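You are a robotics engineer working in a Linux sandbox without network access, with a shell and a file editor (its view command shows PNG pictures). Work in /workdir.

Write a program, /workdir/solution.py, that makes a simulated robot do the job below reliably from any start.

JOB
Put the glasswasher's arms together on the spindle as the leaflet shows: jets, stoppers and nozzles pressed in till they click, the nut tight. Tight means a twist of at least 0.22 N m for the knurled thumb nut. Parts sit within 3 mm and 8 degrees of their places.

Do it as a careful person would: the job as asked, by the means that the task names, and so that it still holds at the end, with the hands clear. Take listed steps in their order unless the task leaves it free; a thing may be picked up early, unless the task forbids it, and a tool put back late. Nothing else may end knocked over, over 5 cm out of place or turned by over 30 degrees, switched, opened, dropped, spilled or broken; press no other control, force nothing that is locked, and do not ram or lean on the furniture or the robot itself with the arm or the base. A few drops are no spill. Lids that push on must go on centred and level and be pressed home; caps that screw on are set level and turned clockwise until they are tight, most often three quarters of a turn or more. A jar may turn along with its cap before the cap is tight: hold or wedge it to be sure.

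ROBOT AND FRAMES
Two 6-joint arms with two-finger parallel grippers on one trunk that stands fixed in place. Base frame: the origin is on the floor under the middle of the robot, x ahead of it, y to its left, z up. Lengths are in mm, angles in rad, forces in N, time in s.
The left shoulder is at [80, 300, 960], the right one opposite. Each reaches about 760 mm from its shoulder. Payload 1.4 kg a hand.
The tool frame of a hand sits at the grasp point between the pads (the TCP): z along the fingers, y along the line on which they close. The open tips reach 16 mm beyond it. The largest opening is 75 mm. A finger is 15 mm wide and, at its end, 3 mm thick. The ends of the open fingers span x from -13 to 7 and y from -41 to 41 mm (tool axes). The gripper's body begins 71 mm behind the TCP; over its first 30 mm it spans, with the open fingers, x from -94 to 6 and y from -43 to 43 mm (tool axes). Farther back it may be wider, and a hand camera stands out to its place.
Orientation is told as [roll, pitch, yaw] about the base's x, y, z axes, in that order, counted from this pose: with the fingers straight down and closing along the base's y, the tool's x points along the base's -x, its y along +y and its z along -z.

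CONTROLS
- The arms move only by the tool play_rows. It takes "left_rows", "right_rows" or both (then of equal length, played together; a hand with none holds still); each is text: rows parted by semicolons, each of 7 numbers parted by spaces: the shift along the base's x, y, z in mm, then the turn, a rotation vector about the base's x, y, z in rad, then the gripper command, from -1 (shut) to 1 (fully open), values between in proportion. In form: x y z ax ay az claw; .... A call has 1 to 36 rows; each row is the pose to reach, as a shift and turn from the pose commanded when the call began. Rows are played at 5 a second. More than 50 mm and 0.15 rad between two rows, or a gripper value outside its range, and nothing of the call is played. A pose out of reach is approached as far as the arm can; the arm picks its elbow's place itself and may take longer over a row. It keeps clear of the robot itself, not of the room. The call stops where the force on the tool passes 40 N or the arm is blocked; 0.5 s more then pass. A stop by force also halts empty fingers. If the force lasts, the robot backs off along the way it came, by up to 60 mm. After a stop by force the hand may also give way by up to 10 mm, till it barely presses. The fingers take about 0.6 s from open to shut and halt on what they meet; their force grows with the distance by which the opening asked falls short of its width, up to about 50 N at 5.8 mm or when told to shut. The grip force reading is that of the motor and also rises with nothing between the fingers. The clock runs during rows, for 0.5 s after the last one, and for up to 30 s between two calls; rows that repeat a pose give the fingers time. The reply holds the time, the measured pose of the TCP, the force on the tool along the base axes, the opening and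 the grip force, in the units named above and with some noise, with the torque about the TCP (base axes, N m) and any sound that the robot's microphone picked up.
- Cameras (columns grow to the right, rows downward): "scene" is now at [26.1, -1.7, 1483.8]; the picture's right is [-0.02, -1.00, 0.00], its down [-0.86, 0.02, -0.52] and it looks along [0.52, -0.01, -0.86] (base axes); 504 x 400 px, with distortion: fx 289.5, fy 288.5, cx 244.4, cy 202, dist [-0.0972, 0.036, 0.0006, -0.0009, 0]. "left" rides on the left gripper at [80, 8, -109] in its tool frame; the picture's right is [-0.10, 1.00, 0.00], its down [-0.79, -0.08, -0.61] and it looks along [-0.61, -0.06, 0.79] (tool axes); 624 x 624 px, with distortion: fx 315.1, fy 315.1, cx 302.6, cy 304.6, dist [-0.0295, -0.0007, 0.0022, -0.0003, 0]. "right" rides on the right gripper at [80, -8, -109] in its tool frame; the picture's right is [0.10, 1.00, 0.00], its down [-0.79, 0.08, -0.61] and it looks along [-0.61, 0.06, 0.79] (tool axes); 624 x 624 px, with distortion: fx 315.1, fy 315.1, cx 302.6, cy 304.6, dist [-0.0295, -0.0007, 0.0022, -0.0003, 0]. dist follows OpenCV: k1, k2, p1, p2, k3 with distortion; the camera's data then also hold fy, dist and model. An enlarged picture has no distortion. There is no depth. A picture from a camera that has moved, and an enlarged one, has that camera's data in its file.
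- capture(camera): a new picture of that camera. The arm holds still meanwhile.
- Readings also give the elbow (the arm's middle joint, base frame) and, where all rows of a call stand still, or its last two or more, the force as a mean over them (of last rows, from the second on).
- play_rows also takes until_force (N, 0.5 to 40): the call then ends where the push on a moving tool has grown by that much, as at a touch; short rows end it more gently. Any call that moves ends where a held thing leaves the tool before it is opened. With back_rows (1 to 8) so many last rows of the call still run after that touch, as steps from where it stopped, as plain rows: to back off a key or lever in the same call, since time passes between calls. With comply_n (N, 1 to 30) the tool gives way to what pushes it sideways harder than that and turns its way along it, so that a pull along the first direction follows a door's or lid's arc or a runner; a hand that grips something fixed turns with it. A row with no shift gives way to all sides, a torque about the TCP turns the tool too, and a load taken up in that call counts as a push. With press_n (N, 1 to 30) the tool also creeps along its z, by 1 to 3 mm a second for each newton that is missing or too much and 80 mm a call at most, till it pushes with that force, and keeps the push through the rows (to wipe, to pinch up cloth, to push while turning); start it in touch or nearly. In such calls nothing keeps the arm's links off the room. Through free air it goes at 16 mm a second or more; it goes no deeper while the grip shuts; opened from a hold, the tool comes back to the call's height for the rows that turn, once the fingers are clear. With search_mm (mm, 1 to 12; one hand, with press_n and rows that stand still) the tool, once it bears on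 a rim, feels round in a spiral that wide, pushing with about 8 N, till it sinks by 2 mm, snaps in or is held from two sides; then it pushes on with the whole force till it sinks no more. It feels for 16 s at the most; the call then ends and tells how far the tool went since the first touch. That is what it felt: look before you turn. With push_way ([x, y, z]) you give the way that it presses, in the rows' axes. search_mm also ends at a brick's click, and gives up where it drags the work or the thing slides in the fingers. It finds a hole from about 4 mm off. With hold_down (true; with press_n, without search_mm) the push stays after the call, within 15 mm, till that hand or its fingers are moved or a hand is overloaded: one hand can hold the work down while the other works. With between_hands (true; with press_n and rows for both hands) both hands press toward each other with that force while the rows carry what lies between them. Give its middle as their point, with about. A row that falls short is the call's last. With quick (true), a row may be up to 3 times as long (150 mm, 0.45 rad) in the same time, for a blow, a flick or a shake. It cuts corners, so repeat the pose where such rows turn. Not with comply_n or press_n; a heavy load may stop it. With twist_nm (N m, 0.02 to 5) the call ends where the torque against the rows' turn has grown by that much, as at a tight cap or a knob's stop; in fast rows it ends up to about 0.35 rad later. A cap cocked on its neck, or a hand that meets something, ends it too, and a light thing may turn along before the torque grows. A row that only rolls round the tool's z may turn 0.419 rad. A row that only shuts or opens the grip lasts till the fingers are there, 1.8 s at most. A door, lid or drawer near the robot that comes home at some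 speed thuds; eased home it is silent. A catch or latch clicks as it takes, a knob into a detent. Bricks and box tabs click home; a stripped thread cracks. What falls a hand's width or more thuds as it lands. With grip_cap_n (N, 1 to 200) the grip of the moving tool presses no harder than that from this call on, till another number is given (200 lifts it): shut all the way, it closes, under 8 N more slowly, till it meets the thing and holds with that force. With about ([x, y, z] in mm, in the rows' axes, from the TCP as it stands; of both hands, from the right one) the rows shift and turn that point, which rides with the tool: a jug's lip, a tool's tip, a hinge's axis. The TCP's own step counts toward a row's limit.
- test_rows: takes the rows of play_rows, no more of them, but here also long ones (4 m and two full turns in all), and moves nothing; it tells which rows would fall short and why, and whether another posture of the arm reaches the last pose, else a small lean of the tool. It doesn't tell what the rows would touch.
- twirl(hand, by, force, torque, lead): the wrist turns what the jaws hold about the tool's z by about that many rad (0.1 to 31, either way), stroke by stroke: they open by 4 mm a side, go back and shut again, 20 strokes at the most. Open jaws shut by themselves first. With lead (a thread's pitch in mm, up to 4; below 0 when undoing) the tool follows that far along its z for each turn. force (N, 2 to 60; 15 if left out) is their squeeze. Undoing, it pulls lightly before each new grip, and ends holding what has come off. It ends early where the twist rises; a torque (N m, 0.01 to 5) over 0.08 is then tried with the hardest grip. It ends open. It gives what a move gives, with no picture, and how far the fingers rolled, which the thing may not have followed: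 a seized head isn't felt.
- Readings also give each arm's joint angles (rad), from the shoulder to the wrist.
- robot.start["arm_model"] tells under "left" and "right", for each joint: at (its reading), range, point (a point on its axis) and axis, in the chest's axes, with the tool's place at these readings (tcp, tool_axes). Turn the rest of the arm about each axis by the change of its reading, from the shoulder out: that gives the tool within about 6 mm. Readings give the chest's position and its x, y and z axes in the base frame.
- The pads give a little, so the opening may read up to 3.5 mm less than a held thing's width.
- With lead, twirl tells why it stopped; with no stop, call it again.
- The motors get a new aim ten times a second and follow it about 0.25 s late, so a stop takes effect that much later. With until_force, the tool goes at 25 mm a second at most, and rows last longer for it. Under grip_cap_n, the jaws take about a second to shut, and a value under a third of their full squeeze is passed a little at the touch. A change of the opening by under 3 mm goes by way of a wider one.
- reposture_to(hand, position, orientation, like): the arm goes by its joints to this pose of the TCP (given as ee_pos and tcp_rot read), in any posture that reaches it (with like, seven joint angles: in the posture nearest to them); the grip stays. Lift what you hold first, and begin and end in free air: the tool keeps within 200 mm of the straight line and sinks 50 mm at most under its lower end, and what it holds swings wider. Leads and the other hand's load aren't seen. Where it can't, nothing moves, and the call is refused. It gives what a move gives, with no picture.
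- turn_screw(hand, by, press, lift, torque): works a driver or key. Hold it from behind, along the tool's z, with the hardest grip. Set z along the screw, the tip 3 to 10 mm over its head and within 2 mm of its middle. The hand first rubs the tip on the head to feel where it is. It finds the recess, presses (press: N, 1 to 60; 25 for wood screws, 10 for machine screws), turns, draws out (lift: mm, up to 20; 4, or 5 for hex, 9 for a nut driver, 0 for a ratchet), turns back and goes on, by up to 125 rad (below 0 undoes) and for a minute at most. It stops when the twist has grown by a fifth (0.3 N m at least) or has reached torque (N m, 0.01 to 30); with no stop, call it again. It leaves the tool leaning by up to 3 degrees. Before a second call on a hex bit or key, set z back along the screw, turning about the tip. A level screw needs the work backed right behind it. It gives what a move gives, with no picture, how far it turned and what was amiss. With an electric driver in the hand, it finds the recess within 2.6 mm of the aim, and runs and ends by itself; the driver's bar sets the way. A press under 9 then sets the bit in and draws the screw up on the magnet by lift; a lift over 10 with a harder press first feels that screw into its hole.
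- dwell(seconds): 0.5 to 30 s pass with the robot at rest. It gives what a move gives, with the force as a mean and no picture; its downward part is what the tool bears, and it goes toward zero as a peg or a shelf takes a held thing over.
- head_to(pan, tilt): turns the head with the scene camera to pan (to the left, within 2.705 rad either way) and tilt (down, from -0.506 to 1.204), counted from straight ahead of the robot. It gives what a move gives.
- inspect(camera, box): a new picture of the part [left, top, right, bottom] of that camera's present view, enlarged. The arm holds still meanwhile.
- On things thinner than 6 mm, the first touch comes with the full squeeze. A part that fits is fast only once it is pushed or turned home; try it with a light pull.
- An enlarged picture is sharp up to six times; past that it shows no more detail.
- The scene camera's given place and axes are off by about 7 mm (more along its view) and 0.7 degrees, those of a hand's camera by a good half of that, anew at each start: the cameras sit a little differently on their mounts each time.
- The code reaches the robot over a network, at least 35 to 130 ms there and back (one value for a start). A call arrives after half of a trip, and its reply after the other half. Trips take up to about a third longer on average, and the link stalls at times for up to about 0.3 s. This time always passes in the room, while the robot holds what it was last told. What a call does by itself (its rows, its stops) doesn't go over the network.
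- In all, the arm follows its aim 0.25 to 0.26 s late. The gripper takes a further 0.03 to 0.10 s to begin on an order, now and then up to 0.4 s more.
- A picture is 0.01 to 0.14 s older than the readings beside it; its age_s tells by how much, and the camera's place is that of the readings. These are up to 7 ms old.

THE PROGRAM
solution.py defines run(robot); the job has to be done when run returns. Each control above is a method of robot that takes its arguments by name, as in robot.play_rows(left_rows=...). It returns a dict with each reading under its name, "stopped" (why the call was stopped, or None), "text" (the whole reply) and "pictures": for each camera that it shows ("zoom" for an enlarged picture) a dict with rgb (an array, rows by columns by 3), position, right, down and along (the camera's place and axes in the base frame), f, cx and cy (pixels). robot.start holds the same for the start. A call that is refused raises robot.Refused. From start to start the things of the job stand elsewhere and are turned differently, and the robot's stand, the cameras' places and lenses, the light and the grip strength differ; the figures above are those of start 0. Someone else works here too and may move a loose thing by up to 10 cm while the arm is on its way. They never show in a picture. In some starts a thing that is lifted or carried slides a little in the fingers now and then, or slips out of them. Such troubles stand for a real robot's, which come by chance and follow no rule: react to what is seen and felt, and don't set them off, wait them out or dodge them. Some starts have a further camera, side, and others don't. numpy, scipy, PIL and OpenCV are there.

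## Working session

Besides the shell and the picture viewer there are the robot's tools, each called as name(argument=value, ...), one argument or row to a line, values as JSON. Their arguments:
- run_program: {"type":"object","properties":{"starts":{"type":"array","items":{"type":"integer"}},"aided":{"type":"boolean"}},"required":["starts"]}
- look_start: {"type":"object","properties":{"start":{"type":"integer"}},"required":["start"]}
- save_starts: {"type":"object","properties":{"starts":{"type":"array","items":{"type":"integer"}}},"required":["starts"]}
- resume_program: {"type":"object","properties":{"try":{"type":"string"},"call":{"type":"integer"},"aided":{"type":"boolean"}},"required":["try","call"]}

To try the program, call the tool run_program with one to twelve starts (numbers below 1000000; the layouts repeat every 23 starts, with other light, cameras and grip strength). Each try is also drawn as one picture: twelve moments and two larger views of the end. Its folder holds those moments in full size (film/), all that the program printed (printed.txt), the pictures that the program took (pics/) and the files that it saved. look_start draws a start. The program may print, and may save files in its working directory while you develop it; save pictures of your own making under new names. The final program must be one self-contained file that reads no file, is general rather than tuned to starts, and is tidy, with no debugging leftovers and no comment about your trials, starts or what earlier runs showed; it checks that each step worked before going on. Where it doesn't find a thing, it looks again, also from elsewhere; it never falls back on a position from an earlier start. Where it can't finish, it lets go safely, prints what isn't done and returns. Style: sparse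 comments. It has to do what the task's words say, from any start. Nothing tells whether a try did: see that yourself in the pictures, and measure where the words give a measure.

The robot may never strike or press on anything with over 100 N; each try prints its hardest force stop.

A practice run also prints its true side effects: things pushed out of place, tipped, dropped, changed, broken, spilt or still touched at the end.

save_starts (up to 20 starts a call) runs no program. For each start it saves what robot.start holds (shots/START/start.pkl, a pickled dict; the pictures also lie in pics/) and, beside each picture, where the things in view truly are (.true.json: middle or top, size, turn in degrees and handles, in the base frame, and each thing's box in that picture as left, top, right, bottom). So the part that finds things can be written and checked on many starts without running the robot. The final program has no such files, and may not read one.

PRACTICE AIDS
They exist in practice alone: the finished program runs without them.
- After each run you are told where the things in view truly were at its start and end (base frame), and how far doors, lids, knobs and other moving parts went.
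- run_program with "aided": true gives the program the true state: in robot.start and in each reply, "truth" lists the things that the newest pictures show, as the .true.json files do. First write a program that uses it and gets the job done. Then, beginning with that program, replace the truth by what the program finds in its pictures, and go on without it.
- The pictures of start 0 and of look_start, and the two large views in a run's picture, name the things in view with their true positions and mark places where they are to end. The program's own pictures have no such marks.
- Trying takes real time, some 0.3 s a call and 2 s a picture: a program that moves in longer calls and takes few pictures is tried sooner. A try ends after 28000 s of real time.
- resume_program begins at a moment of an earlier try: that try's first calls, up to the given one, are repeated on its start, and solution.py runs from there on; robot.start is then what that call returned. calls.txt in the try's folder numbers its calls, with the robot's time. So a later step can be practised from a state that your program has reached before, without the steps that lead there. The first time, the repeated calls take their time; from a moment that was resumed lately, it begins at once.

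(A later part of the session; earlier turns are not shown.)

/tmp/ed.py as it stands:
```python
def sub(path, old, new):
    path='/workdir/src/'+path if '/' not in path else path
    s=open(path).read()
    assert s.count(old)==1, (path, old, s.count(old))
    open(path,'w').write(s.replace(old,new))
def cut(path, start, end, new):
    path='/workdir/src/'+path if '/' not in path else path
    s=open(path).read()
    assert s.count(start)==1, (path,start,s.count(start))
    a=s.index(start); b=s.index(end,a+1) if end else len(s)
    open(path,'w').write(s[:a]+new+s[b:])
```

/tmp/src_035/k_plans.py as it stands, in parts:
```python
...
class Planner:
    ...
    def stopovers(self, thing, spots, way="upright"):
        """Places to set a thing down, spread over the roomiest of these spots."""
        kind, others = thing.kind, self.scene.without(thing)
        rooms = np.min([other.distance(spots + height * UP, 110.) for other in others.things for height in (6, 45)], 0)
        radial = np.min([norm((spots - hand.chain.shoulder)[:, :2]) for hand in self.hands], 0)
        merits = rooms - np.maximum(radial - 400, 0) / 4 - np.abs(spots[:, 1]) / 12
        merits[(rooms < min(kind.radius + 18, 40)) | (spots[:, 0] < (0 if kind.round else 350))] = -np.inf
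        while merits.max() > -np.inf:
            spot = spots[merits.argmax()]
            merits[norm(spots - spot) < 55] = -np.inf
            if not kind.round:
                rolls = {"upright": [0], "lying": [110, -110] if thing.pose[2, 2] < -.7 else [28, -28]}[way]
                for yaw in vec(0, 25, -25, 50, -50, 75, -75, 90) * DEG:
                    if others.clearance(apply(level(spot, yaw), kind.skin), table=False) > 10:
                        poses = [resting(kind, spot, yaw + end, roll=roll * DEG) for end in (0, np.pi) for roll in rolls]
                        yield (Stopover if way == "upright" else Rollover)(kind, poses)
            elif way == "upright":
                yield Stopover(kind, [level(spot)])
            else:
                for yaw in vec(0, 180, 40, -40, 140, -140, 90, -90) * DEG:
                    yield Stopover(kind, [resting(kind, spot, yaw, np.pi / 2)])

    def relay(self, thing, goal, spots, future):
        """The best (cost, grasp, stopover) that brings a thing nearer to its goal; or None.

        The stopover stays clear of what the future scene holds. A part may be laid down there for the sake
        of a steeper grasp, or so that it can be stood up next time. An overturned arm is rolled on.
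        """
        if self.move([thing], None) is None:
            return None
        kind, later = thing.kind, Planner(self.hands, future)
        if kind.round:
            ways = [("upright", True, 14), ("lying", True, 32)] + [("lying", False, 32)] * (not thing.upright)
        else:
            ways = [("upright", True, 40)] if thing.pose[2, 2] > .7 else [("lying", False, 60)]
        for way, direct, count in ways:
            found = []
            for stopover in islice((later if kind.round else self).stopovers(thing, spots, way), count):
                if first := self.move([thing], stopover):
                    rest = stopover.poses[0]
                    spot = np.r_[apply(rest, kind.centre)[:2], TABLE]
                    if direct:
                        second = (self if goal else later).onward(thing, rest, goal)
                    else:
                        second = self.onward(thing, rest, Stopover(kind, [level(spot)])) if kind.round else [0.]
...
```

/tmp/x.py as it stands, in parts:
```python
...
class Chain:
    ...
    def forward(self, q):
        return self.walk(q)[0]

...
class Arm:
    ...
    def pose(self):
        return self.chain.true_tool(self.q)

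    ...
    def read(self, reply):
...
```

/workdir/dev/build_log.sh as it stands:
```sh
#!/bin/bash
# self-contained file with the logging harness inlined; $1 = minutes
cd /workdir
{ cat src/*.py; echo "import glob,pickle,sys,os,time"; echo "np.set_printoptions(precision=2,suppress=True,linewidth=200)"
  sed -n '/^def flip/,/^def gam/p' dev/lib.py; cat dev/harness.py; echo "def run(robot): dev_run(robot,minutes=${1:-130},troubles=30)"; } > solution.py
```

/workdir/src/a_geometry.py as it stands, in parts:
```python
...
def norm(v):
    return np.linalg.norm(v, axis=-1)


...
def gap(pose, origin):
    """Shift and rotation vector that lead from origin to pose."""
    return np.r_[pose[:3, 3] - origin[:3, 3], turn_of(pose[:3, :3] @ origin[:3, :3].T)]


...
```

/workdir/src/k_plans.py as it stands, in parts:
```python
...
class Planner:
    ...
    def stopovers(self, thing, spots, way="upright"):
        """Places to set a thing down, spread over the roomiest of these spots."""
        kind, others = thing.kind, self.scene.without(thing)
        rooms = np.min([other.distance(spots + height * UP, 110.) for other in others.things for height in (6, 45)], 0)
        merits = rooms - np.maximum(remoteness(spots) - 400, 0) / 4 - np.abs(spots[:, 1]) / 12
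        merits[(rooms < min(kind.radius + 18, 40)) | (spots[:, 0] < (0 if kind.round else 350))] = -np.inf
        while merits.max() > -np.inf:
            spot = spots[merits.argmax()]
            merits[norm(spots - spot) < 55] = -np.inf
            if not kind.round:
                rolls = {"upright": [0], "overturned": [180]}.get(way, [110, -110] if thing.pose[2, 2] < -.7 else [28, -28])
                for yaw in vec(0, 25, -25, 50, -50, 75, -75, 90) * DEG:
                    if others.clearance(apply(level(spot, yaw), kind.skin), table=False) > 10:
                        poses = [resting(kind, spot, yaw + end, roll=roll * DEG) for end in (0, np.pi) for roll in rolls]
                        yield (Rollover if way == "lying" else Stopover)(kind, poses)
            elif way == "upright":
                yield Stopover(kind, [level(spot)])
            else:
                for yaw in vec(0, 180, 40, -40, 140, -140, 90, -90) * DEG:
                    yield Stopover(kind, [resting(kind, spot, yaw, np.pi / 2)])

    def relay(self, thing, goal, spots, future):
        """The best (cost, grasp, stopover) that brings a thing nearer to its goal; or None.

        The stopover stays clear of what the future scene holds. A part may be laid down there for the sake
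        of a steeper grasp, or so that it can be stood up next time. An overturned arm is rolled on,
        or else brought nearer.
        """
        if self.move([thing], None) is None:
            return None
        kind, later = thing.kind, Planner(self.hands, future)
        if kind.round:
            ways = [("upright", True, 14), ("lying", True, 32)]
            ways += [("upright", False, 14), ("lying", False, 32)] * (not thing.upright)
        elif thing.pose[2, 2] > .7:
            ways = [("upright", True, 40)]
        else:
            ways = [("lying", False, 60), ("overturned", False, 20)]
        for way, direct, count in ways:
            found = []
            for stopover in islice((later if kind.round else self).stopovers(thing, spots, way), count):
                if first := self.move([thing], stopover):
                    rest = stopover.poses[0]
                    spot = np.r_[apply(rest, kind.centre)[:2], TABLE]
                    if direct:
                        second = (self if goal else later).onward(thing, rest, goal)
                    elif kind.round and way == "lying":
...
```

```bash
cd /workdir; grep -v "stage\|at grasp\|measure\|tumble" runs/048_start227/log.txt | cut -c1-170 | head -60
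```

```text
[185 t0 c11] relay wash arm@[559.  152.4 766.3] yaw-30.0 tilt176.5 T[435. 150. 766.] h-180 l-0 0.84
[185 t0 c11] grip left wash arm@[559.  152.4 766.3] yaw-30.0 tilt176.5 T[525.7 172.1 772.8] h-30 l12 open 48.00 lift [ 0.  0. 40.] False
[193 t412 c11]   closed 33.40 53.00 width 34.00
[195 t415 c12] hold wash arm 0.89 [ 0.61  1.01 -1.28] [-0.06 -0.01 -0.15]
[195 t415 c12] carry T[396.4 148.8 773.3] h0 l12 drop 0.00
[197 t419 c12] hold wash arm 0.90 [-0.15 -0.94  0.61] [-0.02  0.1   0.04]
[198 t422 c12]   lower 8.00 [ 0.2  -0.38  6.21] [0.08 0.35 0.28] F [-0.31 -0.53  0.5 ]
[199 t424 c12]   lower -1.50 [ 1.49 -0.9  -0.37] [-0.11 -0.06  0.31] F [0.69 0.04 3.74]
[203 t429 c35] relay wash arm@[436.4 148.9 766.4] yaw0.3 tilt179.9 T[435. 150. 766.] h-180 l-0 0.71
[203 t429 c35] grip left wash arm@[436.4 148.9 766.4] yaw0.3 tilt179.9 T[469.5 149.1 771.9] h0 l-0 open 48.00 lift [ 0.  0. 40.] False
[212 t466 c35]   closed 33.30 52.80 width 34.00
[214 t470 c36] hold wash arm 0.93 [0.41 0.41 0.2 ] [-0.09 -0.3   0.13]
[214 t470 c36] carry T[468.4 149.6 771.7] h-0 l-0 drop 0.00
[216 t472 c36] hold wash arm 0.94 [ 0.18  0.11 -0.01] [0.02 0.05 0.04]
[217 t474 c36]   lower 8.00 [ 0.88 -0.44  9.36] [-0.09 -0.31 -0.03] F [ 0.48 -0.08  0.26]
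[218 t477 c36]   lower -1.50 [ 0.81 -0.34 -0.26] [-0.09 -0.31 -0.03] F [ 0.93 -0.02  2.32]
[222 t482 c51] relay wash arm@[436.4 149.9 766.2] yaw-0.0 tilt179.9 T[435. 150. 766.] h-180 l-0 0.73
[222 t482 c51] grip left wash arm@[436.4 149.9 766.2] yaw-0.0 tilt179.9 T[399.4 149.9 771.7] h-0 l-0 open 48.00 lift [ 0.  0. 40.] False
[231 t512 c52]   closed 33.20 52.80 width 34.00
[233 t515 c52] hold wash arm 1.00 [-0.04  0.35 -0.02] [-0.05 -0.18 -0.06]
[233 t515 c52] carry T[398.6 149.6 772.2] h0 l-0 drop 0.00
[235 t517 c52] hold wash arm 0.99 [-0.09  0.06  0.  ] [0.01 0.01 0.03]
[236 t520 c52]   lower 8.00 [ 0.21 -0.25  8.77] [-0.08 -0.09  0.28] F [ 0.29 -0.3   0.12]
[237 t522 c52]   lower -1.50 [ 0.59 -0.33 -0.38] [-0.12 -0.19  0.25] F [0.37 0.07 0.06]
[241 t527 c71] relay wash arm@[435.3 149.5 766. ] yaw0.2 tilt180.0 T[435. 150. 766.] h-180 l-0 0.85
[241 t527 c71] grip left wash arm@[435.3 149.5 766. ] yaw0.2 tilt180.0 T[433.  149.7 769.5] h-7 l-0 open 58.00 lift [ 0.  0. 40.] False
[249 t558 c71]   closed 43.10 52.80 width 44.00
[251 t562 c71] hold wash arm 0.97 [ 0.24  0.6  -0.61] [ 0.34 -0.1   0.01]
[251 t562 c71] carry T[431.7 149.8 769.6] h-7 l-0 drop 0.00
[253 t564 c72] hold wash arm 0.97 [-0.02 -0.27  0.07] [ 0.04  0.01 -0.04]
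[254 t566 c72]   lower 8.00 [-1.53  0.57  7.77] [ 0.41  0.35 -0.17] F [-0.47  0.29 -0.3 ]
[255 t569 c72]   lower -1.50 [-0.23  0.14  0.34] [ 0.2  -0.23 -0.18] F [ 0.61 -0.21  0.5 ]
[259 t574 c87] relay wash arm@[434.7 150.4 766. ] yaw-0.2 tilt179.9 T[435. 150. 766.] h-180 l-0 1.27
[259 t574 c87] grip left wash arm@[434.7 150.4 766. ] yaw-0.2 tilt179.9 T[498.8 150.2 771.5] h-0 l-0 open 48.00 lift [ 0.  0. 40.] False
[266 t603 c87] STOP abort wall time
[266 t603 c87] END left 17 ['wash arm'] wall 6.00 MB 146
```

```bash
cd /workdir; python3 - <<'E'
exec(open('/workdir/dev/ed.py').read())
sub('k_plans.py','''                rolls = {"upright": [0], "overturned": [180]}.get(way, [110, -110] if thing.pose[2, 2] < -.7 else [28, -28])
''','''                rolls = {"upright": [0], "lying": [110, -110] if thing.pose[2, 2] < -.7 else [28, -28]}[way]
''')
sub('k_plans.py','''(Rollover if way == "lying" else Stopover)(kind, poses)''','''(Stopover if way == "upright" else Rollover)(kind, poses)''')
sub('k_plans.py','''        elif thing.pose[2, 2] > .7:
            ways = [("upright", True, 40)]
        else:
            ways = [("lying", False, 60), ("overturned", False, 20)]
''','''        else:
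            ways = [("upright", True, 40)] if thing.pose[2, 2] > .7 else [("lying", False, 60)]
''')
sub('k_plans.py','''An overturned arm is rolled on,
        or else brought nearer.
''','''An overturned arm is rolled on.
''')
E
diff -r old/src_045 src; (timeout 280 python3 dev/mock.py 0.1 040_start8:1 > /tmp/mock1.txt 2>&1 &  timeout 280 python3 dev/mock.py 0.1 044_start84:2 > /tmp/mock2.txt 2>&1; wait); tail -n 3 /tmp/mock1.txt /tmp/mock2.txt | cut -c1-250
```

```text
diff -r old/src_045/d_models.py src/d_models.py
98a99
> RINGS = [BUSH, SLEEVE]  # the same either way up
diff -r old/src_045/i_finding.py src/i_finding.py
75c75
<     if kind.stem or kind is NUT:
---
>     if kind not in RINGS:
77,79c77
<     if kind is not BUSH:
<         poses += [resting(kind, feet[0], yaw, np.pi / 2) for yaw in np.arange(0, 180 if kind is SLEEVE else 360, 36) * DEG]
<     return poses
---
>     return poses + [resting(kind, feet[0], yaw * DEG, np.pi / 2) for yaw in range(0, 180 if kind in RINGS else 360, 36)]
diff -r old/src_045/k_plans.py src/k_plans.py
83a84
>     graze = .8  # how much nearer to things a bold plan lets the fingers come
134c135
<     play, retreat = 2.5, 30.
---
>     play, retreat, graze = 2.5, 30., 3.
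176c177
<         for pose in [thing.pose] + [flipped(kind, thing.pose)] * (kind is SLEEVE and not thing.upright):
---
>         for pose in [thing.pose] + [flipped(kind, thing.pose)] * (kind in RINGS and not thing.upright):
241c242
<                 room = -1 if q is None else hand.clearance(others, pose, width + 2 * goal.play, q)
---
>                 room = -np.inf if q is None else hand.clearance(others, pose, width + 2 * goal.play, q)
244c245
<                 if room < (.4 if height == 0 else 1.5) - .8 * self.bold:
---
>                 if room < (.4 if height == 0 else 1.5) - goal.graze * self.bold:
247c248,249
<             if lowest is not None and lowest <= goal.drop and hand.has_spare(tool, goal.spare / (1 + 2 * self.bold)):
---
>             if (lowest is not None and lowest <= goal.drop and hand.has_spare(tool, goal.spare / (1 + 2 * self.bold))
>                     and (not goal.retreat or hand.chain.reach(moved(tool, -goal.retreat * tool[:3, 2])) is not None)):
diff -r old/src_045/m_handling.py src/m_handling.py
60c60,62
<         if kind.round:
---
>         if thing.fitted and not kind.stem:  # the spindle and what is on it look much like the next part
>             there = share > {WASH: .43, RINSE: .48}.get(kind, .6)
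>         elif kind.round:
diff -r old/src_045/n_job.py src/n_job.py
425c425
<                  and norm((seat.pose[:3, 3] - place)[:2]) < (12 if seat.kind.stem else 80)]
---
>                  and norm((seat.pose[:3, 3] - place)[:2]) < (80 if seat.kind is NUT else 14)]
481c481
<     except (Hopeless, *job.setbacks) as reason:
---
>     except Exception as reason:  # whatever went wrong, the hands are to let go and stand back
==> /tmp/mock1.txt <==
runs/040_start8/keep/0056_step.pkl 1 Hopeless('blue jet: no way to get at it') robot 392s calls 178 cpu 137s left 12 snapped 4 turns 0.0

==> /tmp/mock2.txt <==
 [  1.52   8.36   0.17  -0.01  -0.03   0.13   0.  ]
 [  0.91   8.94   0.1   -0.01  -0.03   0.13   0.  ]]
 robot 468s calls 200 cpu 71s left 11 snapped 5 turns 0.0
```

```bash
cd /workdir; cat dev/mock.py | head -120; head -c 2500 /tmp/mock2.txt; ls /tmp/*.log /tmp/mock* 2>/dev/null
```

```text
# offline: the whole job on a kinematic mock with true vision and random slips
exec(open('/workdir/dev/lib.py').read())
import json
KIND={v:next(k for k in PARTS if k.name==n) for n,v in NAMES.items()}
class Refused(Exception): pass
class Mock:
    Refused=Refused
    def __init__(s,start,rng,slip):
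        s.start=start; s.rng=rng; s.slip=slip; s.t=0; s.n=0
    def attach(s,job,true):
        s.job=job; s.true=true; s.H={h.side:dict(h=h,aim=h.motors.copy(),q=h.motors.copy(),open=75.,held=None,hold=None) for h in job.hands}; s.turns=0; s.snapped=set()
    def reply(s,heard=None,stopped=None):
        r={'stopped':stopped,'heard':heard,'t':s.t}; s.n+=1
        for side,d in s.H.items():
            p=d['h'].chain.forward(d['q'])
            r.update({side+'_tcp_rot':Rotation.from_matrix(p[:3,:3]@TOOL_DOWN).as_euler('xyz'),side+'_ee_pos':p[:3,3],side+'_joint angles':np.insert(d['q'],2,0),side+'_opening':d['open'],side+'_ft_force':[0,0,0],side+'_finger_force':0,side+'_torque':[0,0,max(.08,(s.turns-6.2)*11)]})
        return r
    def dwell(s,seconds): s.t+=seconds; return s.reply()
    def reposture_to(s,hand,position,orientation,like):
        s.H[hand]['aim']=s.H[hand]['q'].copy(); s.t+=1; return s.reply()
    def seat_at(s,t,within):
        for seat in s.job.seats:
            if seat.kind is t.kind and norm((seat.pose[:3,3]-t.pose[:3,3])[:2])<within and tilt_of(t.pose)<.2 and not any(o is not t and o.kind is t.kind and norm(o.pose[:3,3]-seat.pose[:3,3])<3 for o in s.true.things):
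                if t.pose[2,3]<(seat.pose[2,3]+t.kind.stem if t.kind.stem else TABLE+SPINDLE_TOP): return seat
    def land(s,t,scatter):
        others=s.true.without(t)
        if seat:=s.seat_at(t,5):
            t.pose=moved(seat.pose,(9.5 if t.kind is NUT else 2 if t.kind.stem and t not in s.snapped else 0)*UP); return
        for k in range(500):
            c=t.middle+s.rng.normal(size=3)*(scatter+k*.15); c[2]=TABLE; k_=t.kind
            if not k_.round:
                roll=np.arctan2(t.pose[2,1],t.pose[2,2]); roll=np.sign(roll)*np.ceil(abs(roll)/(np.pi/2)-.2)*np.pi/2
                if abs(abs(roll)-np.pi/2)<.1 and abs(np.arctan2(t.pose[2,1],t.pose[2,2]))>1.7: roll=0
                args=(yaw_of(t.pose)+s.rng.normal()*(scatter+k*.15)/100,0,roll)
            elif scatter: args=[(0,0,0),(0,0,np.pi),(s.rng.uniform(0,6.3),np.pi/2,0)][s.rng.choice(3,p=[.15,.05,.8] if k_.stem or k_ is SLEEVE else [.8,.2,0] if k_ is NUT else [1,0,0])]
            else: args=(0,0,0) if t.pose[2,2]>.7 else (0,0,np.pi) if t.pose[2,2]<-.7 else (np.arctan2(t.pose[1,2],t.pose[0,2]),np.pi/2,0)
            if k_ in(SLEEVE,BUSH) and args[2]: args=(0,0,0)
            c[2]=others.ground(c[None])[0] if k_.round else TABLE
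            pose=resting(k_,c,*args)
            if others.clearance(apply(pose,k_.skin),table=False)>-.3: t.pose=pose; return
    def play_rows(s,**k):
        side='left' if 'left_rows' in k else 'right'; d=s.H[side]; h=d['h']; rows=np.array([r.split() for r in k[side+'_rows'].split(';')],float)
        assert len(rows)<=36; steps=np.diff(np.vstack([np.zeros(7),rows]),axis=0); assert norm(steps[:,:3]).max()<=50 and norm(steps[:,3:6]).max()<=.155,steps
        o=h.chain.forward(d['aim']); heard=None; s.t+=.7+.2*len(rows)
        for row in (rows if np.linalg.norm(h.bend-d.get('bend',0))<.004 else rows[-1:]):
            q=h.chain.solve(moved(o,row[:3],row[3:6]))
            if q is None: note('   mock: out of reach'); continue
            d['aim']=q; before=h.chain.true_tool(d['q']); q=q-h.bend; d['q']=np.clip(d['q'],q-Arm.BAND,q+Arm.BAND); tool=h.chain.true_tool(d['q']); t=d['held']
            if t:
                if t.kind is NUT and s.seat_at(t,4): s.turns-=gap(tool,before)[5]/2/np.pi; t.pose=moved(s.seat_at(t,4).pose,max(9.5-1.5*s.turns,0)*UP) if t.pose[2,3]<TABLE+124 else tool@d['hold']; continue
                t.pose=tool@d['hold']
                if t.kind.stem and (seat:=s.seat_at(t,3)) and t.pose[2,3]<seat.pose[2,3]+1.5 and t not in s.snapped and d['lucky']: s.snapped.add(t); heard='snap'
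                d['fuse']-=1
                if d['fuse']==0:
                    d['held']=None; d['open']=0.; s.land(t,3+(t.pose[2,3]-TABLE)/3); note('   mock: slip',t); d['aim']=d['q'].copy()
                    return s.reply('thud','the held thing left the tool')
            elif d['open']<1:
                tip=apply(tool,[3,0,16])
                for t in s.true.things:
                    if t.kind.stem and s.seat_at(t,3) and t not in s.snapped and norm(tip-t.middle-10*UP)<5: s.snapped.add(t); heard='snap'; s.land(t,0)
                    elif t.kind in PARTS and t.kind.round and not s.seat_at(t,3) and t.distance(tip[None])[0]<3: t.pose=moved(t.pose,(tool-before)[:3,3]*[1,1,0]); d['pushed']=t
        d['bend']=h.bend
        if t:=d.pop('pushed',None): s.land(t,1)
        want=(rows[-1,6]+1)*37.5; tool=h.chain.true_tool(d['q'])
        if d['held'] and want>d['open']: t=d['held']; d['held']=None; t.kind is NUT and s.turns>.5 or s.land(t,0)
        if not d['held'] and want<1<d['open']:
            near=[t for t in s.true.things if t.kind in PARTS and t.distance(apply(tool,[[0,0,12],[4,0,14],[-4,0,10]])).min()<.5]
            if near:
                t=min(near,key=lambda t:t.kind.radius); d.update(held=t,hold=inverse(tool)@t.pose,open=h.width-1,lucky=s.rng.random()<.7,fuse=s.rng.integers(12,45) if s.rng.random()<s.slip and not s.seat_at(t,4) else -1)
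        if not d['held']: d['open']=want
        return s.reply(heard)
class MockJob(Job):
    def twin(s,thing,within):
        T=[t for t in s.robot.true.of(thing.kind) if norm(t.middle-thing.middle)<within]
        return min(T,key=lambda t:norm(t.middle-thing.middle)) if T else None
    def measure(s,hand,thing,point):
        if t:=s.twin(thing,8):
            if norm(t.middle-thing.middle)>.5 or abs(t.pose[:3,2]@thing.pose[:3,2])<.99: thing.pose=t.pose if thing.kind.round or t.pose[:3,0]@thing.pose[:3,0]>0 else t.pose@level((0,0,0),np.pi)
        return bool(t)
    def measure_hold(s,hand,picture=None): return False
    def aim(s,*a): return np.zeros(3),False
    def protrusion(s,hand,seat): t=s.twin(seat.thing,5); return t and t.pose[2,3]-seat.pose[2,3]
    def photograph(s,viewpoints):
        for hand,pose in viewpoints[:2]:
            try: s.take_turn(hand); hand.travel(s.scene,pose); hand.set_opening(75)
            except Trouble as e: note('   mock: no viewpoint',e)
    def review(s,pictures,strict):
        s.scene.things=[t for t in s.scene.things if t.fitted or t.kind not in PARTS]
        s.scene.things+=[Thing(t.kind,t.pose) for t in s.robot.true.of(*PARTS) if not any(o.kind is t.kind and norm(o.middle-t.middle)<10 for o in s.scene.things)]
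def layout(n):
    T={}
    for f in glob.glob(f'shots/{n}/pics/*.true.json'):
        d=json.load(open(f))
        for t in (d if isinstance(d,list) else d['things']): T[t['name'],tuple(t['centre'])]=t
    return list(T.values())
def mock(path,seed,slip):
    old=fetch(path); rng=np.random.default_rng(seed); start=pickle.load(open('shots/0/start.pkl','rb')); r=Mock(start,rng,slip); SPY[0]=r
    job=MockJob(r); job.robot=r; job.scene=old.scene; job.spots=old.spots
    for h,o in zip(job.hands,old.hands):
        h.chain,h.lens=o.chain,o.lens; h.motors=h.aim=h.chain.reach(h.home)
    stand=job.stand; stand.pose=level(np.r_[apply(stand.pose,40*UP)[:2],TABLE],yaw_of(stand.pose)); job.steps=leaflet_steps(stand.pose)
    r.attach(job,Scene([Thing(t.kind,t.pose) for t in job.scene.things])); t0=time.time(); TROUBLES[0]=25
    LOG[0]=open(f'/tmp/mock_{seed}.log','w')
    try: job.assemble(); job.stand_back(); end='ok'
    except (Hopeless,Trouble,Abort) as e: end=repr(e)
    except Exception: end=traceback.format_exc()
    print(path,seed,end,f'robot {r.t:.0f}s calls {r.n} cpu {time.time()-t0:.0f}s left',sum(not s.done for s in job.seats),'snapped',len(r.snapped),'turns %.1f'%r.turns,flush=True)
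keep=show=lambda *a,**k:None
if __name__=='__main__':
    for a in sys.argv[2:]:
        d,seed=a.split(':'); mock(sorted(glob.glob(f'runs/{d}/keep/*step.pkl'))[0],int(seed),float(sys.argv[1]))
runs/044_start84/keep/0055_step.pkl 2 Traceback (most recent call last):
  File "/workdir/dev/mock.py", line 104, in mock
    try: job.assemble(); job.stand_back(); end='ok'
         ~~~~~~~~~~~~^^
  File "/workdir/src/n_job.py", line 454, in assemble
    self.advance(self.due)
    ~~~~~~~~~~~~^^^^^^^^^^
  File "/workdir/src/n_job.py", line 386, in advance
    self.rearrange(self.scene.loose(seats[0].kind), seats[0].goal)
    ~~~~~~~~~~~~~~^^^^^^^^^^^^^^^^^^^^^^^^^^^^^^^^^^^^^^^^^^^^^^^^
  File "/workdir/src/n_job.py", line 317, in rearrange
    if self.shift(thing, goal):
       ~~~~~~~~~~^^^^^^^^^^^^^
  File "/workdir/src/n_job.py", line 307, in shift
    self.set_down(self.pick(plan[1]), plan[2])
    ~~~~~~~~~~~~~^^^^^^^^^^^^^^^^^^^^^^^^^^^^^
  File "/workdir/src/m_handling.py", line 205, in set_down
    pose, drop = self.carry(hand, goal)
                 ~~~~~~~~~~^^^^^^^^^^^^
  File "/workdir/src/m_handling.py", line 180, in carry
    hand.travel(self.scene, moved(tool, goal.rise * UP))
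    ~~~~~~~~~~~^^^^^^^^^^^^^^^^^^^^^^^^^^^^^^^^^^^^^^^^^
  File "/workdir/src/j_hand.py", line 119, in travel
    if self.follow(route, 40., pause=True):
       ~~~~~~~~~~~^^^^^^^^^^^^^^^^^^^^^^^^
  File "/workdir/src/g_arm.py", line 118, in follow
    stopped = self.send(aims[1:] + aims[-1:] * rest, **options)
  File "/workdir/src/j_hand.py", line 17, in send
    stopped = super().send(aims, claw, **options)
  File "/workdir/src/g_arm.py", line 65, in send
    self.read(self.robot.play_rows(**{self.side + "_rows": text}, **options))
              ~~~~~~~~~~~~~~~~~~~~^^^^^^^^^^^^^^^^^^^^^^^^^^^^^^^^^^^^^^^^^^
  File "/workdir/dev/mock.py", line 43, in play_rows
    assert len(rows)<=36; steps=np.diff(np.vstack([np.zeros(7),rows]),axis=0); assert norm(steps[:,:3]).max()<=50 and norm(steps[:,3:6]).max()<=.155,steps
                                                                                      ^^^^^^^^^^^^^^^^^^^^^^^^^^^^^^^^^^^^^^^^^^^^^^^^^^^^^^^^^^^^^^
AssertionError: [[ -1.07   2.82  -2.17  -0.     0.01  -0.    -1.  ]
 [ -0.19  -0.03  29.96   0.    -0.     0.     0.  ]
 [  0.     0.     0.     0.     0.     0.     0.  ]
 [-18.71  25.24  -0.4    0.     0.     0.06   0.  ]
 [-21.47  23.2   -0.74   0.     0.     0.06   0.  ]
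 [-23.99  20.86  -1.08   0.     0.     0.06   0.  ]
 [-26.25  18.24  -1.41   0.     0.     0.06   0.  ]
 [-28.21  15.37  -1.75   0.     0.     0.06   0.  ]
 [-29.85  12.3   -2.08   0.     0.     0.06   0.  ]
 [-31.14   9.05  -2.41   0.     0./tmp/mock1.txt
/tmp/mock2.txt
/tmp/mock_1.log
/tmp/mock_1.log
/tmp/mock_11.log
/tmp/mock_11.log
/tmp/mock_111.log
/tmp/mock_111.log
/tmp/mock_112.log
/tmp/mock_112.log
/tmp/mock_113.log
/tmp/mock_113.log
/tmp/mock_12.log
/tmp/mock_12.log
/tmp/mock_13.log
/tmp/mock_13.log
/tmp/mock_15.log
/tmp/mock_15.log
/tmp/mock_2.log
/tmp/mock_2.log
/tmp/mock_3.log
/tmp/mock_3.log
/tmp/mock_4.log
/tmp/mock_4.log
/tmp/mock_5.log
/tmp/mock_5.log
/tmp/mon.log
```

```bash
cd /workdir; grep -A40 AssertionError /tmp/mock2.txt | cut -c1-80 | sed -n 12,38p; grep -h REFUSED runs/0[34]*/log.txt | cut -c1-200 | head; grep -n "slip\|trouble\|relay\|rake" /tmp/mock_1.log | cut -c1-160 | tail -22
```

```text
 [ -4.9    2.24  -0.73   0.    -0.02   0.13   0.  ]
 [ -4.56   1.65  -0.81   0.    -0.02   0.13   0.  ]
 [ -4.15   1.12  -0.85   0.    -0.02   0.13   0.  ]
 [ -3.66   0.67  -0.88   0.    -0.02   0.13   0.  ]
 [ -3.11   0.3   -0.89   0.    -0.02   0.13   0.  ]
 [ -2.52   0.02  -0.87   0.    -0.01   0.13   0.  ]
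 [ -1.89  -0.16  -0.83   0.    -0.01   0.13   0.  ]
 [ -1.25  -0.24  -0.78   0.    -0.01   0.13   0.  ]
 [ -0.6   -0.21  -0.7    0.    -0.01   0.13   0.  ]
 [  0.04  -0.08  -0.62   0.01  -0.01   0.13   0.  ]
 [  0.65   0.15  -0.53   0.01  -0.01   0.13   0.  ]
 [  1.22   0.48  -0.43   0.01  -0.     0.13   0.  ]
 [  1.74   0.9   -0.32   0.01  -0.     0.13   0.  ]
 [  2.2    1.4   -0.22   0.01   0.     0.13   0.  ]
 [  2.57   1.98  -0.12   0.01   0.     0.13   0.  ]
 [  2.87   2.62  -0.03   0.01   0.01   0.13   0.  ]
 [  3.06   3.31   0.06   0.02   0.01   0.13   0.  ]
 [  3.16   4.04   0.13   0.02   0.01   0.13   0.  ]
 [  3.15   4.79   0.18   0.02   0.02   0.13   0.  ]
 [  3.03   5.55   0.22   0.02   0.02   0.13   0.  ]
 [  2.81   6.3    0.24  -0.34   0.13  -6.14   0.  ]
 [  2.48   7.03   0.24  -0.01  -0.03   0.13   0.  ]
 [  2.05   7.72   0.21  -0.01  -0.03   0.13   0.  ]
 [  1.52   8.36   0.17  -0.01  -0.03   0.13   0.  ]
 [  0.91   8.94   0.1   -0.01  -0.03   0.13   0.  ]]
 robot 468s calls 200 cpu 71s left 11 snapped 5 turns 0.0
84:[101 t241 c11]    mock: slip blue jet@[564.7 -71.4 753. ] yaw109.4 tilt90.0
85:[102 t241 c11] !! trouble Missing(<__main__.Thing object at 0x7f80108bfa50>) stopped = self.send(aims[1:] + aims[-1:] * rest, **options)
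124:[157 t352 c14] relay blue jet@[564.7 -71.4 753. ] yaw109.4 tilt90.0 None None
125:[157 t352 c19] relay blue jet@[564.7 -71.4 753. ] yaw109.4 tilt90.0 None None
126:[157 t352 c40] !! trouble Missing(<__main__.Thing object at 0x7f8010296c80>) ~~~~~~~~~~~~~~^^^^^^^^^^^^^^^^^^^^^^^^^^^^^^^^^^^^^^^^^^^^^^^^
128:[163 t364 c40] relay blue jet@[564.7 -71.4 753. ] yaw109.4 tilt90.0 None None
129:[163 t364 c46] relay blue jet@[564.7 -71.4 753. ] yaw109.4 tilt90.0 None None
130:[163 t364 c67] !! trouble Missing(<__main__.Thing object at 0x7f80102973f0>) ~~~~~~~~~~~~~~^^^^^^^^^^^^^^^^^^^^^^^^^^^^^^^^^^^^^^^^^^^^^^^^
132:[168 t373 c68] relay blue jet@[564.7 -71.4 753. ] yaw109.4 tilt90.0 None None
133:[168 t373 c73] relay blue jet@[564.7 -71.4 753. ] yaw109.4 tilt90.0 None None
134:[168 t373 c93] !! trouble Missing(<__main__.Thing object at 0x7f80102977e0>) ~~~~~~~~~~~~~~^^^^^^^^^^^^^^^^^^^^^^^^^^^^^^^^^^^^^^^^^^^^^^^^
136:[173 t383 c94] relay blue jet@[564.7 -71.4 753. ] yaw109.4 tilt90.0 None None
137:[173 t383 c98] relay blue jet@[564.7 -71.4 753. ] yaw109.4 tilt90.0 None None
138:[173 t383 c117] !! trouble Missing(<__main__.Thing object at 0x7f80102c8b40>) ~~~~~~~~~~~~~~^^^^^^^^^^^^^^^^^^^^^^^^^^^^^^^^^^^^^^^^^^^^^^^^
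140:[178 t392 c117] relay blue jet@[564.7 -71.4 753. ] yaw109.4 tilt90.0 None None
141:[178 t392 c121] relay blue jet@[564.7 -71.4 753. ] yaw109.4 tilt90.0 None None
```

```bash
cd /workdir; head -c 1500 runs/044_start84/calls.txt; echo
```

```text
1 2.4 s play_rows
2 2.5 s capture
3 5.3 s play_rows
4 5.3 s capture
5 7.9 s play_rows
6 8.0 s capture
7 11.8 s play_rows
8 11.9 s capture
9 14.7 s play_rows
10 14.7 s capture
11 17.1 s play_rows
12 17.2 s capture
13 20.8 s play_rows
14 20.9 s capture
15 23.9 s play_rows
16 23.9 s capture
17 29.7 s play_rows
18 29.8 s capture
19 33.8 s play_rows
20 33.9 s capture
21 36.7 s play_rows
22 36.7 s capture
23 40.7 s play_rows
24 40.8 s capture
25 43.6 s play_rows
26 43.7 s capture
27 47.5 s play_rows
28 48.3 s reposture_to
29 49.3 s dwell
30 51.9 s play_rows
31 52.0 s capture
32 54.8 s play_rows
33 55.0 s capture
34 57.5 s play_rows
35 57.6 s capture
36 61.4 s play_rows
37 61.5 s capture
38 64.3 s play_rows
39 64.3 s capture
40 66.7 s play_rows
41 66.8 s capture
42 70.4 s play_rows
43 70.5 s capture
44 73.5 s play_rows
45 73.5 s capture
46 79.3 s play_rows
47 79.4 s capture
48 83.4 s play_rows
49 83.5 s capture
50 86.3 s play_rows
51 86.5 s capture
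52 90.5 s play_rows
53 90.5 s capture
54 93.3 s play_rows
55 93.4 s capture
56 118.4 s play_rows
57 122.9 s play_rows
58 122.9 s inspect
59 125.7 s play_rows
60 127.8 s play_rows
61 129.8 s play_rows
62 129.9 s inspect
63 131.5 s play_rows
64 134.5 s play_rows
65 134.5 s inspect
66 140.3 s play_rows
67 140.3 s inspect
68 142.8 s play_rows
69 144.6 s play_rows
70 144.7 s inspect
71 147.1 s play_rows
72 150.7 s play_rows
73 153.5 s play_rows
74 154.7 s play_rows
75 158.2 s play_rows
76 158.3 s inspect
77 163.2 s play_rows
78 167.9 s play_ro
```

```bash
cd /workdir; sed -n 1,75p src/g_arm.py; sed -n 1,22p src/a_geometry.py
```

```text
class Arm:
    """Moves one arm. Each motor trails its command by a lag of friction, and each link its motor by some play."""

    STIFFNESS = vec(80, 80, 80, 10, 10, 10)  # N m per rad
    BAND = vec(6, 22, 15, 14, 10, 11) / 1000

    def __init__(self, robot, side):
        self.robot, self.side = robot, side
        self.chain = Chain(robot.start["arm_model"][side], np.array(robot.start["chest position"]))
        self.ahead, self.behind = self.BAND.copy(), -self.BAND  # the lags, which are learnt on the way
        self.motors = np.array(robot.start[side + "_joint angles"])[JOINTS]
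        self.claw, self.play, self.bend, self.lost = 1., np.zeros(6), 0., False
        self.clicks = []  # 1 for each plug heard to snap in, -1 for each heard to pop out
        self.weight, self.spot = 0., np.zeros(3)  # what the tool carries, and where on it that and any push act
        self.read(robot.start)
        self.aim = self.motors

    @property
    def slack(self):
        return np.maximum(-self.chain.errors[46:], 1e-5)

    @property
    def q(self):
        return self.motors - self.slack * self.play

    @property
    def pose(self):
        return self.chain.true_tool(self.q)

    @property
    def clicked(self):
        return self.clicks[-1:] == [1]

    def listen(self, reply):
        self.clicks += [1 if word == "snap" else -1 for word in re.findall("snap|pop", str(reply.get("heard")))]
        return reply

    def pass_through(self, motors):
        self.play = np.clip(self.play + (motors - self.motors) / self.slack, -1, 1)
        self.motors = motors

    def read(self, reply):
        roll, pitch, yaw = reply[self.side + "_tcp_rot"]
        axes = turn(yaw * UP) @ turn([0, pitch, 0]) @ turn([roll, 0, 0]) @ TOOL_DOWN
        joints = np.array(reply[self.side + "_joint angles"])[JOINTS]
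        finer = self.chain.solve(frame(axes, reply[self.side + "_ee_pos"]))
        self.pass_through(joints if finer is None or np.abs(finer - joints).max() > .05 else finer)
        self.opening = reply[self.side + "_opening"]
        self.force = np.array(reply.get(self.side + "_mean force", reply[self.side + "_ft_force"]))
        self.torque = np.array(reply[self.side + "_torque"])
        self.reply = self.listen(reply)

    def wait(self, seconds):
        self.read(self.robot.dwell(seconds=seconds))

    def send(self, aims, claw=None, **options):
        """Plays commanded joint angles as rows; tells why the call was stopped, if it was."""
        self.claw = self.claw if claw is None else claw
        for first in range(0, len(aims), 36):
            origin = self.chain.forward(self.aim)
            rows = [[*gap(self.chain.forward(aim), origin), self.claw] for aim in aims[first:first + 36]]
            text = "; ".join(" ".join(f"{value:.5f}" for value in row) for row in rows)
            self.read(self.robot.play_rows(**{self.side + "_rows": text}, **options))
            self.aim = aims[first + len(rows) - 1]
            self.lost |= any("out of reach" in key for key in self.reply)
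            if self.reply["stopped"]:
                self.aim, self.bend, self.lost = self.motors, 0., True
                break
        return self.reply["stopped"]

    def resync(self):
        """After a stop the command is no longer known; this sets it anew."""
        if self.lost:
"""Assembles the glasswasher's wash and rinse arms on their spindle.

The hand cameras survey the table and calibrate both arms. Each part is then
measured closely, gripped, measured again in the hand, fitted and checked.
Lengths are in mm and angles in rad.
"""
import re
from copy import copy
from functools import cached_property, lru_cache
from itertools import accumulate, islice, product

import cv2
import numpy as np
from scipy import ndimage, sparse
from scipy.sparse.csgraph import connected_components
from scipy.spatial import ConvexHull
from scipy.spatial.transform import Rotation

DEG = np.pi / 180
UP = np.array([0., 0., 1.])
TOOL_DOWN = np.diag([-1., 1., -1.])
TABLE = 740.  # the calibration shifts the frame until the table top lies here
```

```bash
cd /workdir; python3 - <<'E'
exec(open('/workdir/dev/ed.py').read())
sub('g_arm.py','''        for first in range(0, len(aims), 36):
            origin = self.chain.forward(self.aim)
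            rows = [[*gap(self.chain.forward(aim), origin), self.claw] for aim in aims[first:first + 36]]
''','''        while aims:
            origin = self.chain.forward(self.aim)
            rows = [[*gap(self.chain.forward(aim), origin), self.claw] for aim in aims[:36]]
            rows = rows[:1] + list(takewhile(lambda row: norm(row[3:6]) < 3, rows[1:]))  # short of half a turn
''')
sub('g_arm.py','''            self.aim = aims[first + len(rows) - 1]
''','''            self.aim, aims = aims[len(rows) - 1], aims[len(rows):]
''')
sub('a_geometry.py','accumulate, islice, product','accumulate, islice, product, takewhile')
E
grep -n "\.send(" src/*.py; grep -n "^def norm" -A3 src/a_geometry.py
(timeout 200 python3 dev/mock.py 0.0 040_start8:1 > /tmp/mock1.txt 2>&1 &  timeout 200 python3 dev/mock.py 0.1 044_start84:2 > /tmp/mock2.txt 2>&1; wait); tail -n 3 /tmp/mock1.txt /tmp/mock2.txt | cut -c1-250
```

```text
src/g_arm.py:119:        stopped = self.send(aims[1:] + aims[-1:] * rest, **options)
src/g_arm.py:200:        self.send([self.aim] * 2, float(np.clip(opening / 37.5 - 1, -1, 1)), **options)
src/j_hand.py:17:        stopped = super().send(aims, claw, **options)
43:def norm(v):
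44-    return np.linalg.norm(v, axis=-1)
45-
46-
==> /tmp/mock1.txt <==
runs/040_start8/keep/0056_step.pkl 1 ok robot 1400s calls 592 cpu 36s left 0 snapped 12 turns 6.3

==> /tmp/mock2.txt <==
runs/044_start84/keep/0055_step.pkl 2 ok robot 1437s calls 599 cpu 87s left 0 snapped 12 turns 6.3
```

```bash
cd /workdir; rm -rf old/src_049; cp -r src old/src_049; dev/build_log.sh 75; df -h /workdir | tail -1
```

```text
/dev/vda        252G  7.6G   74G  10% /
```

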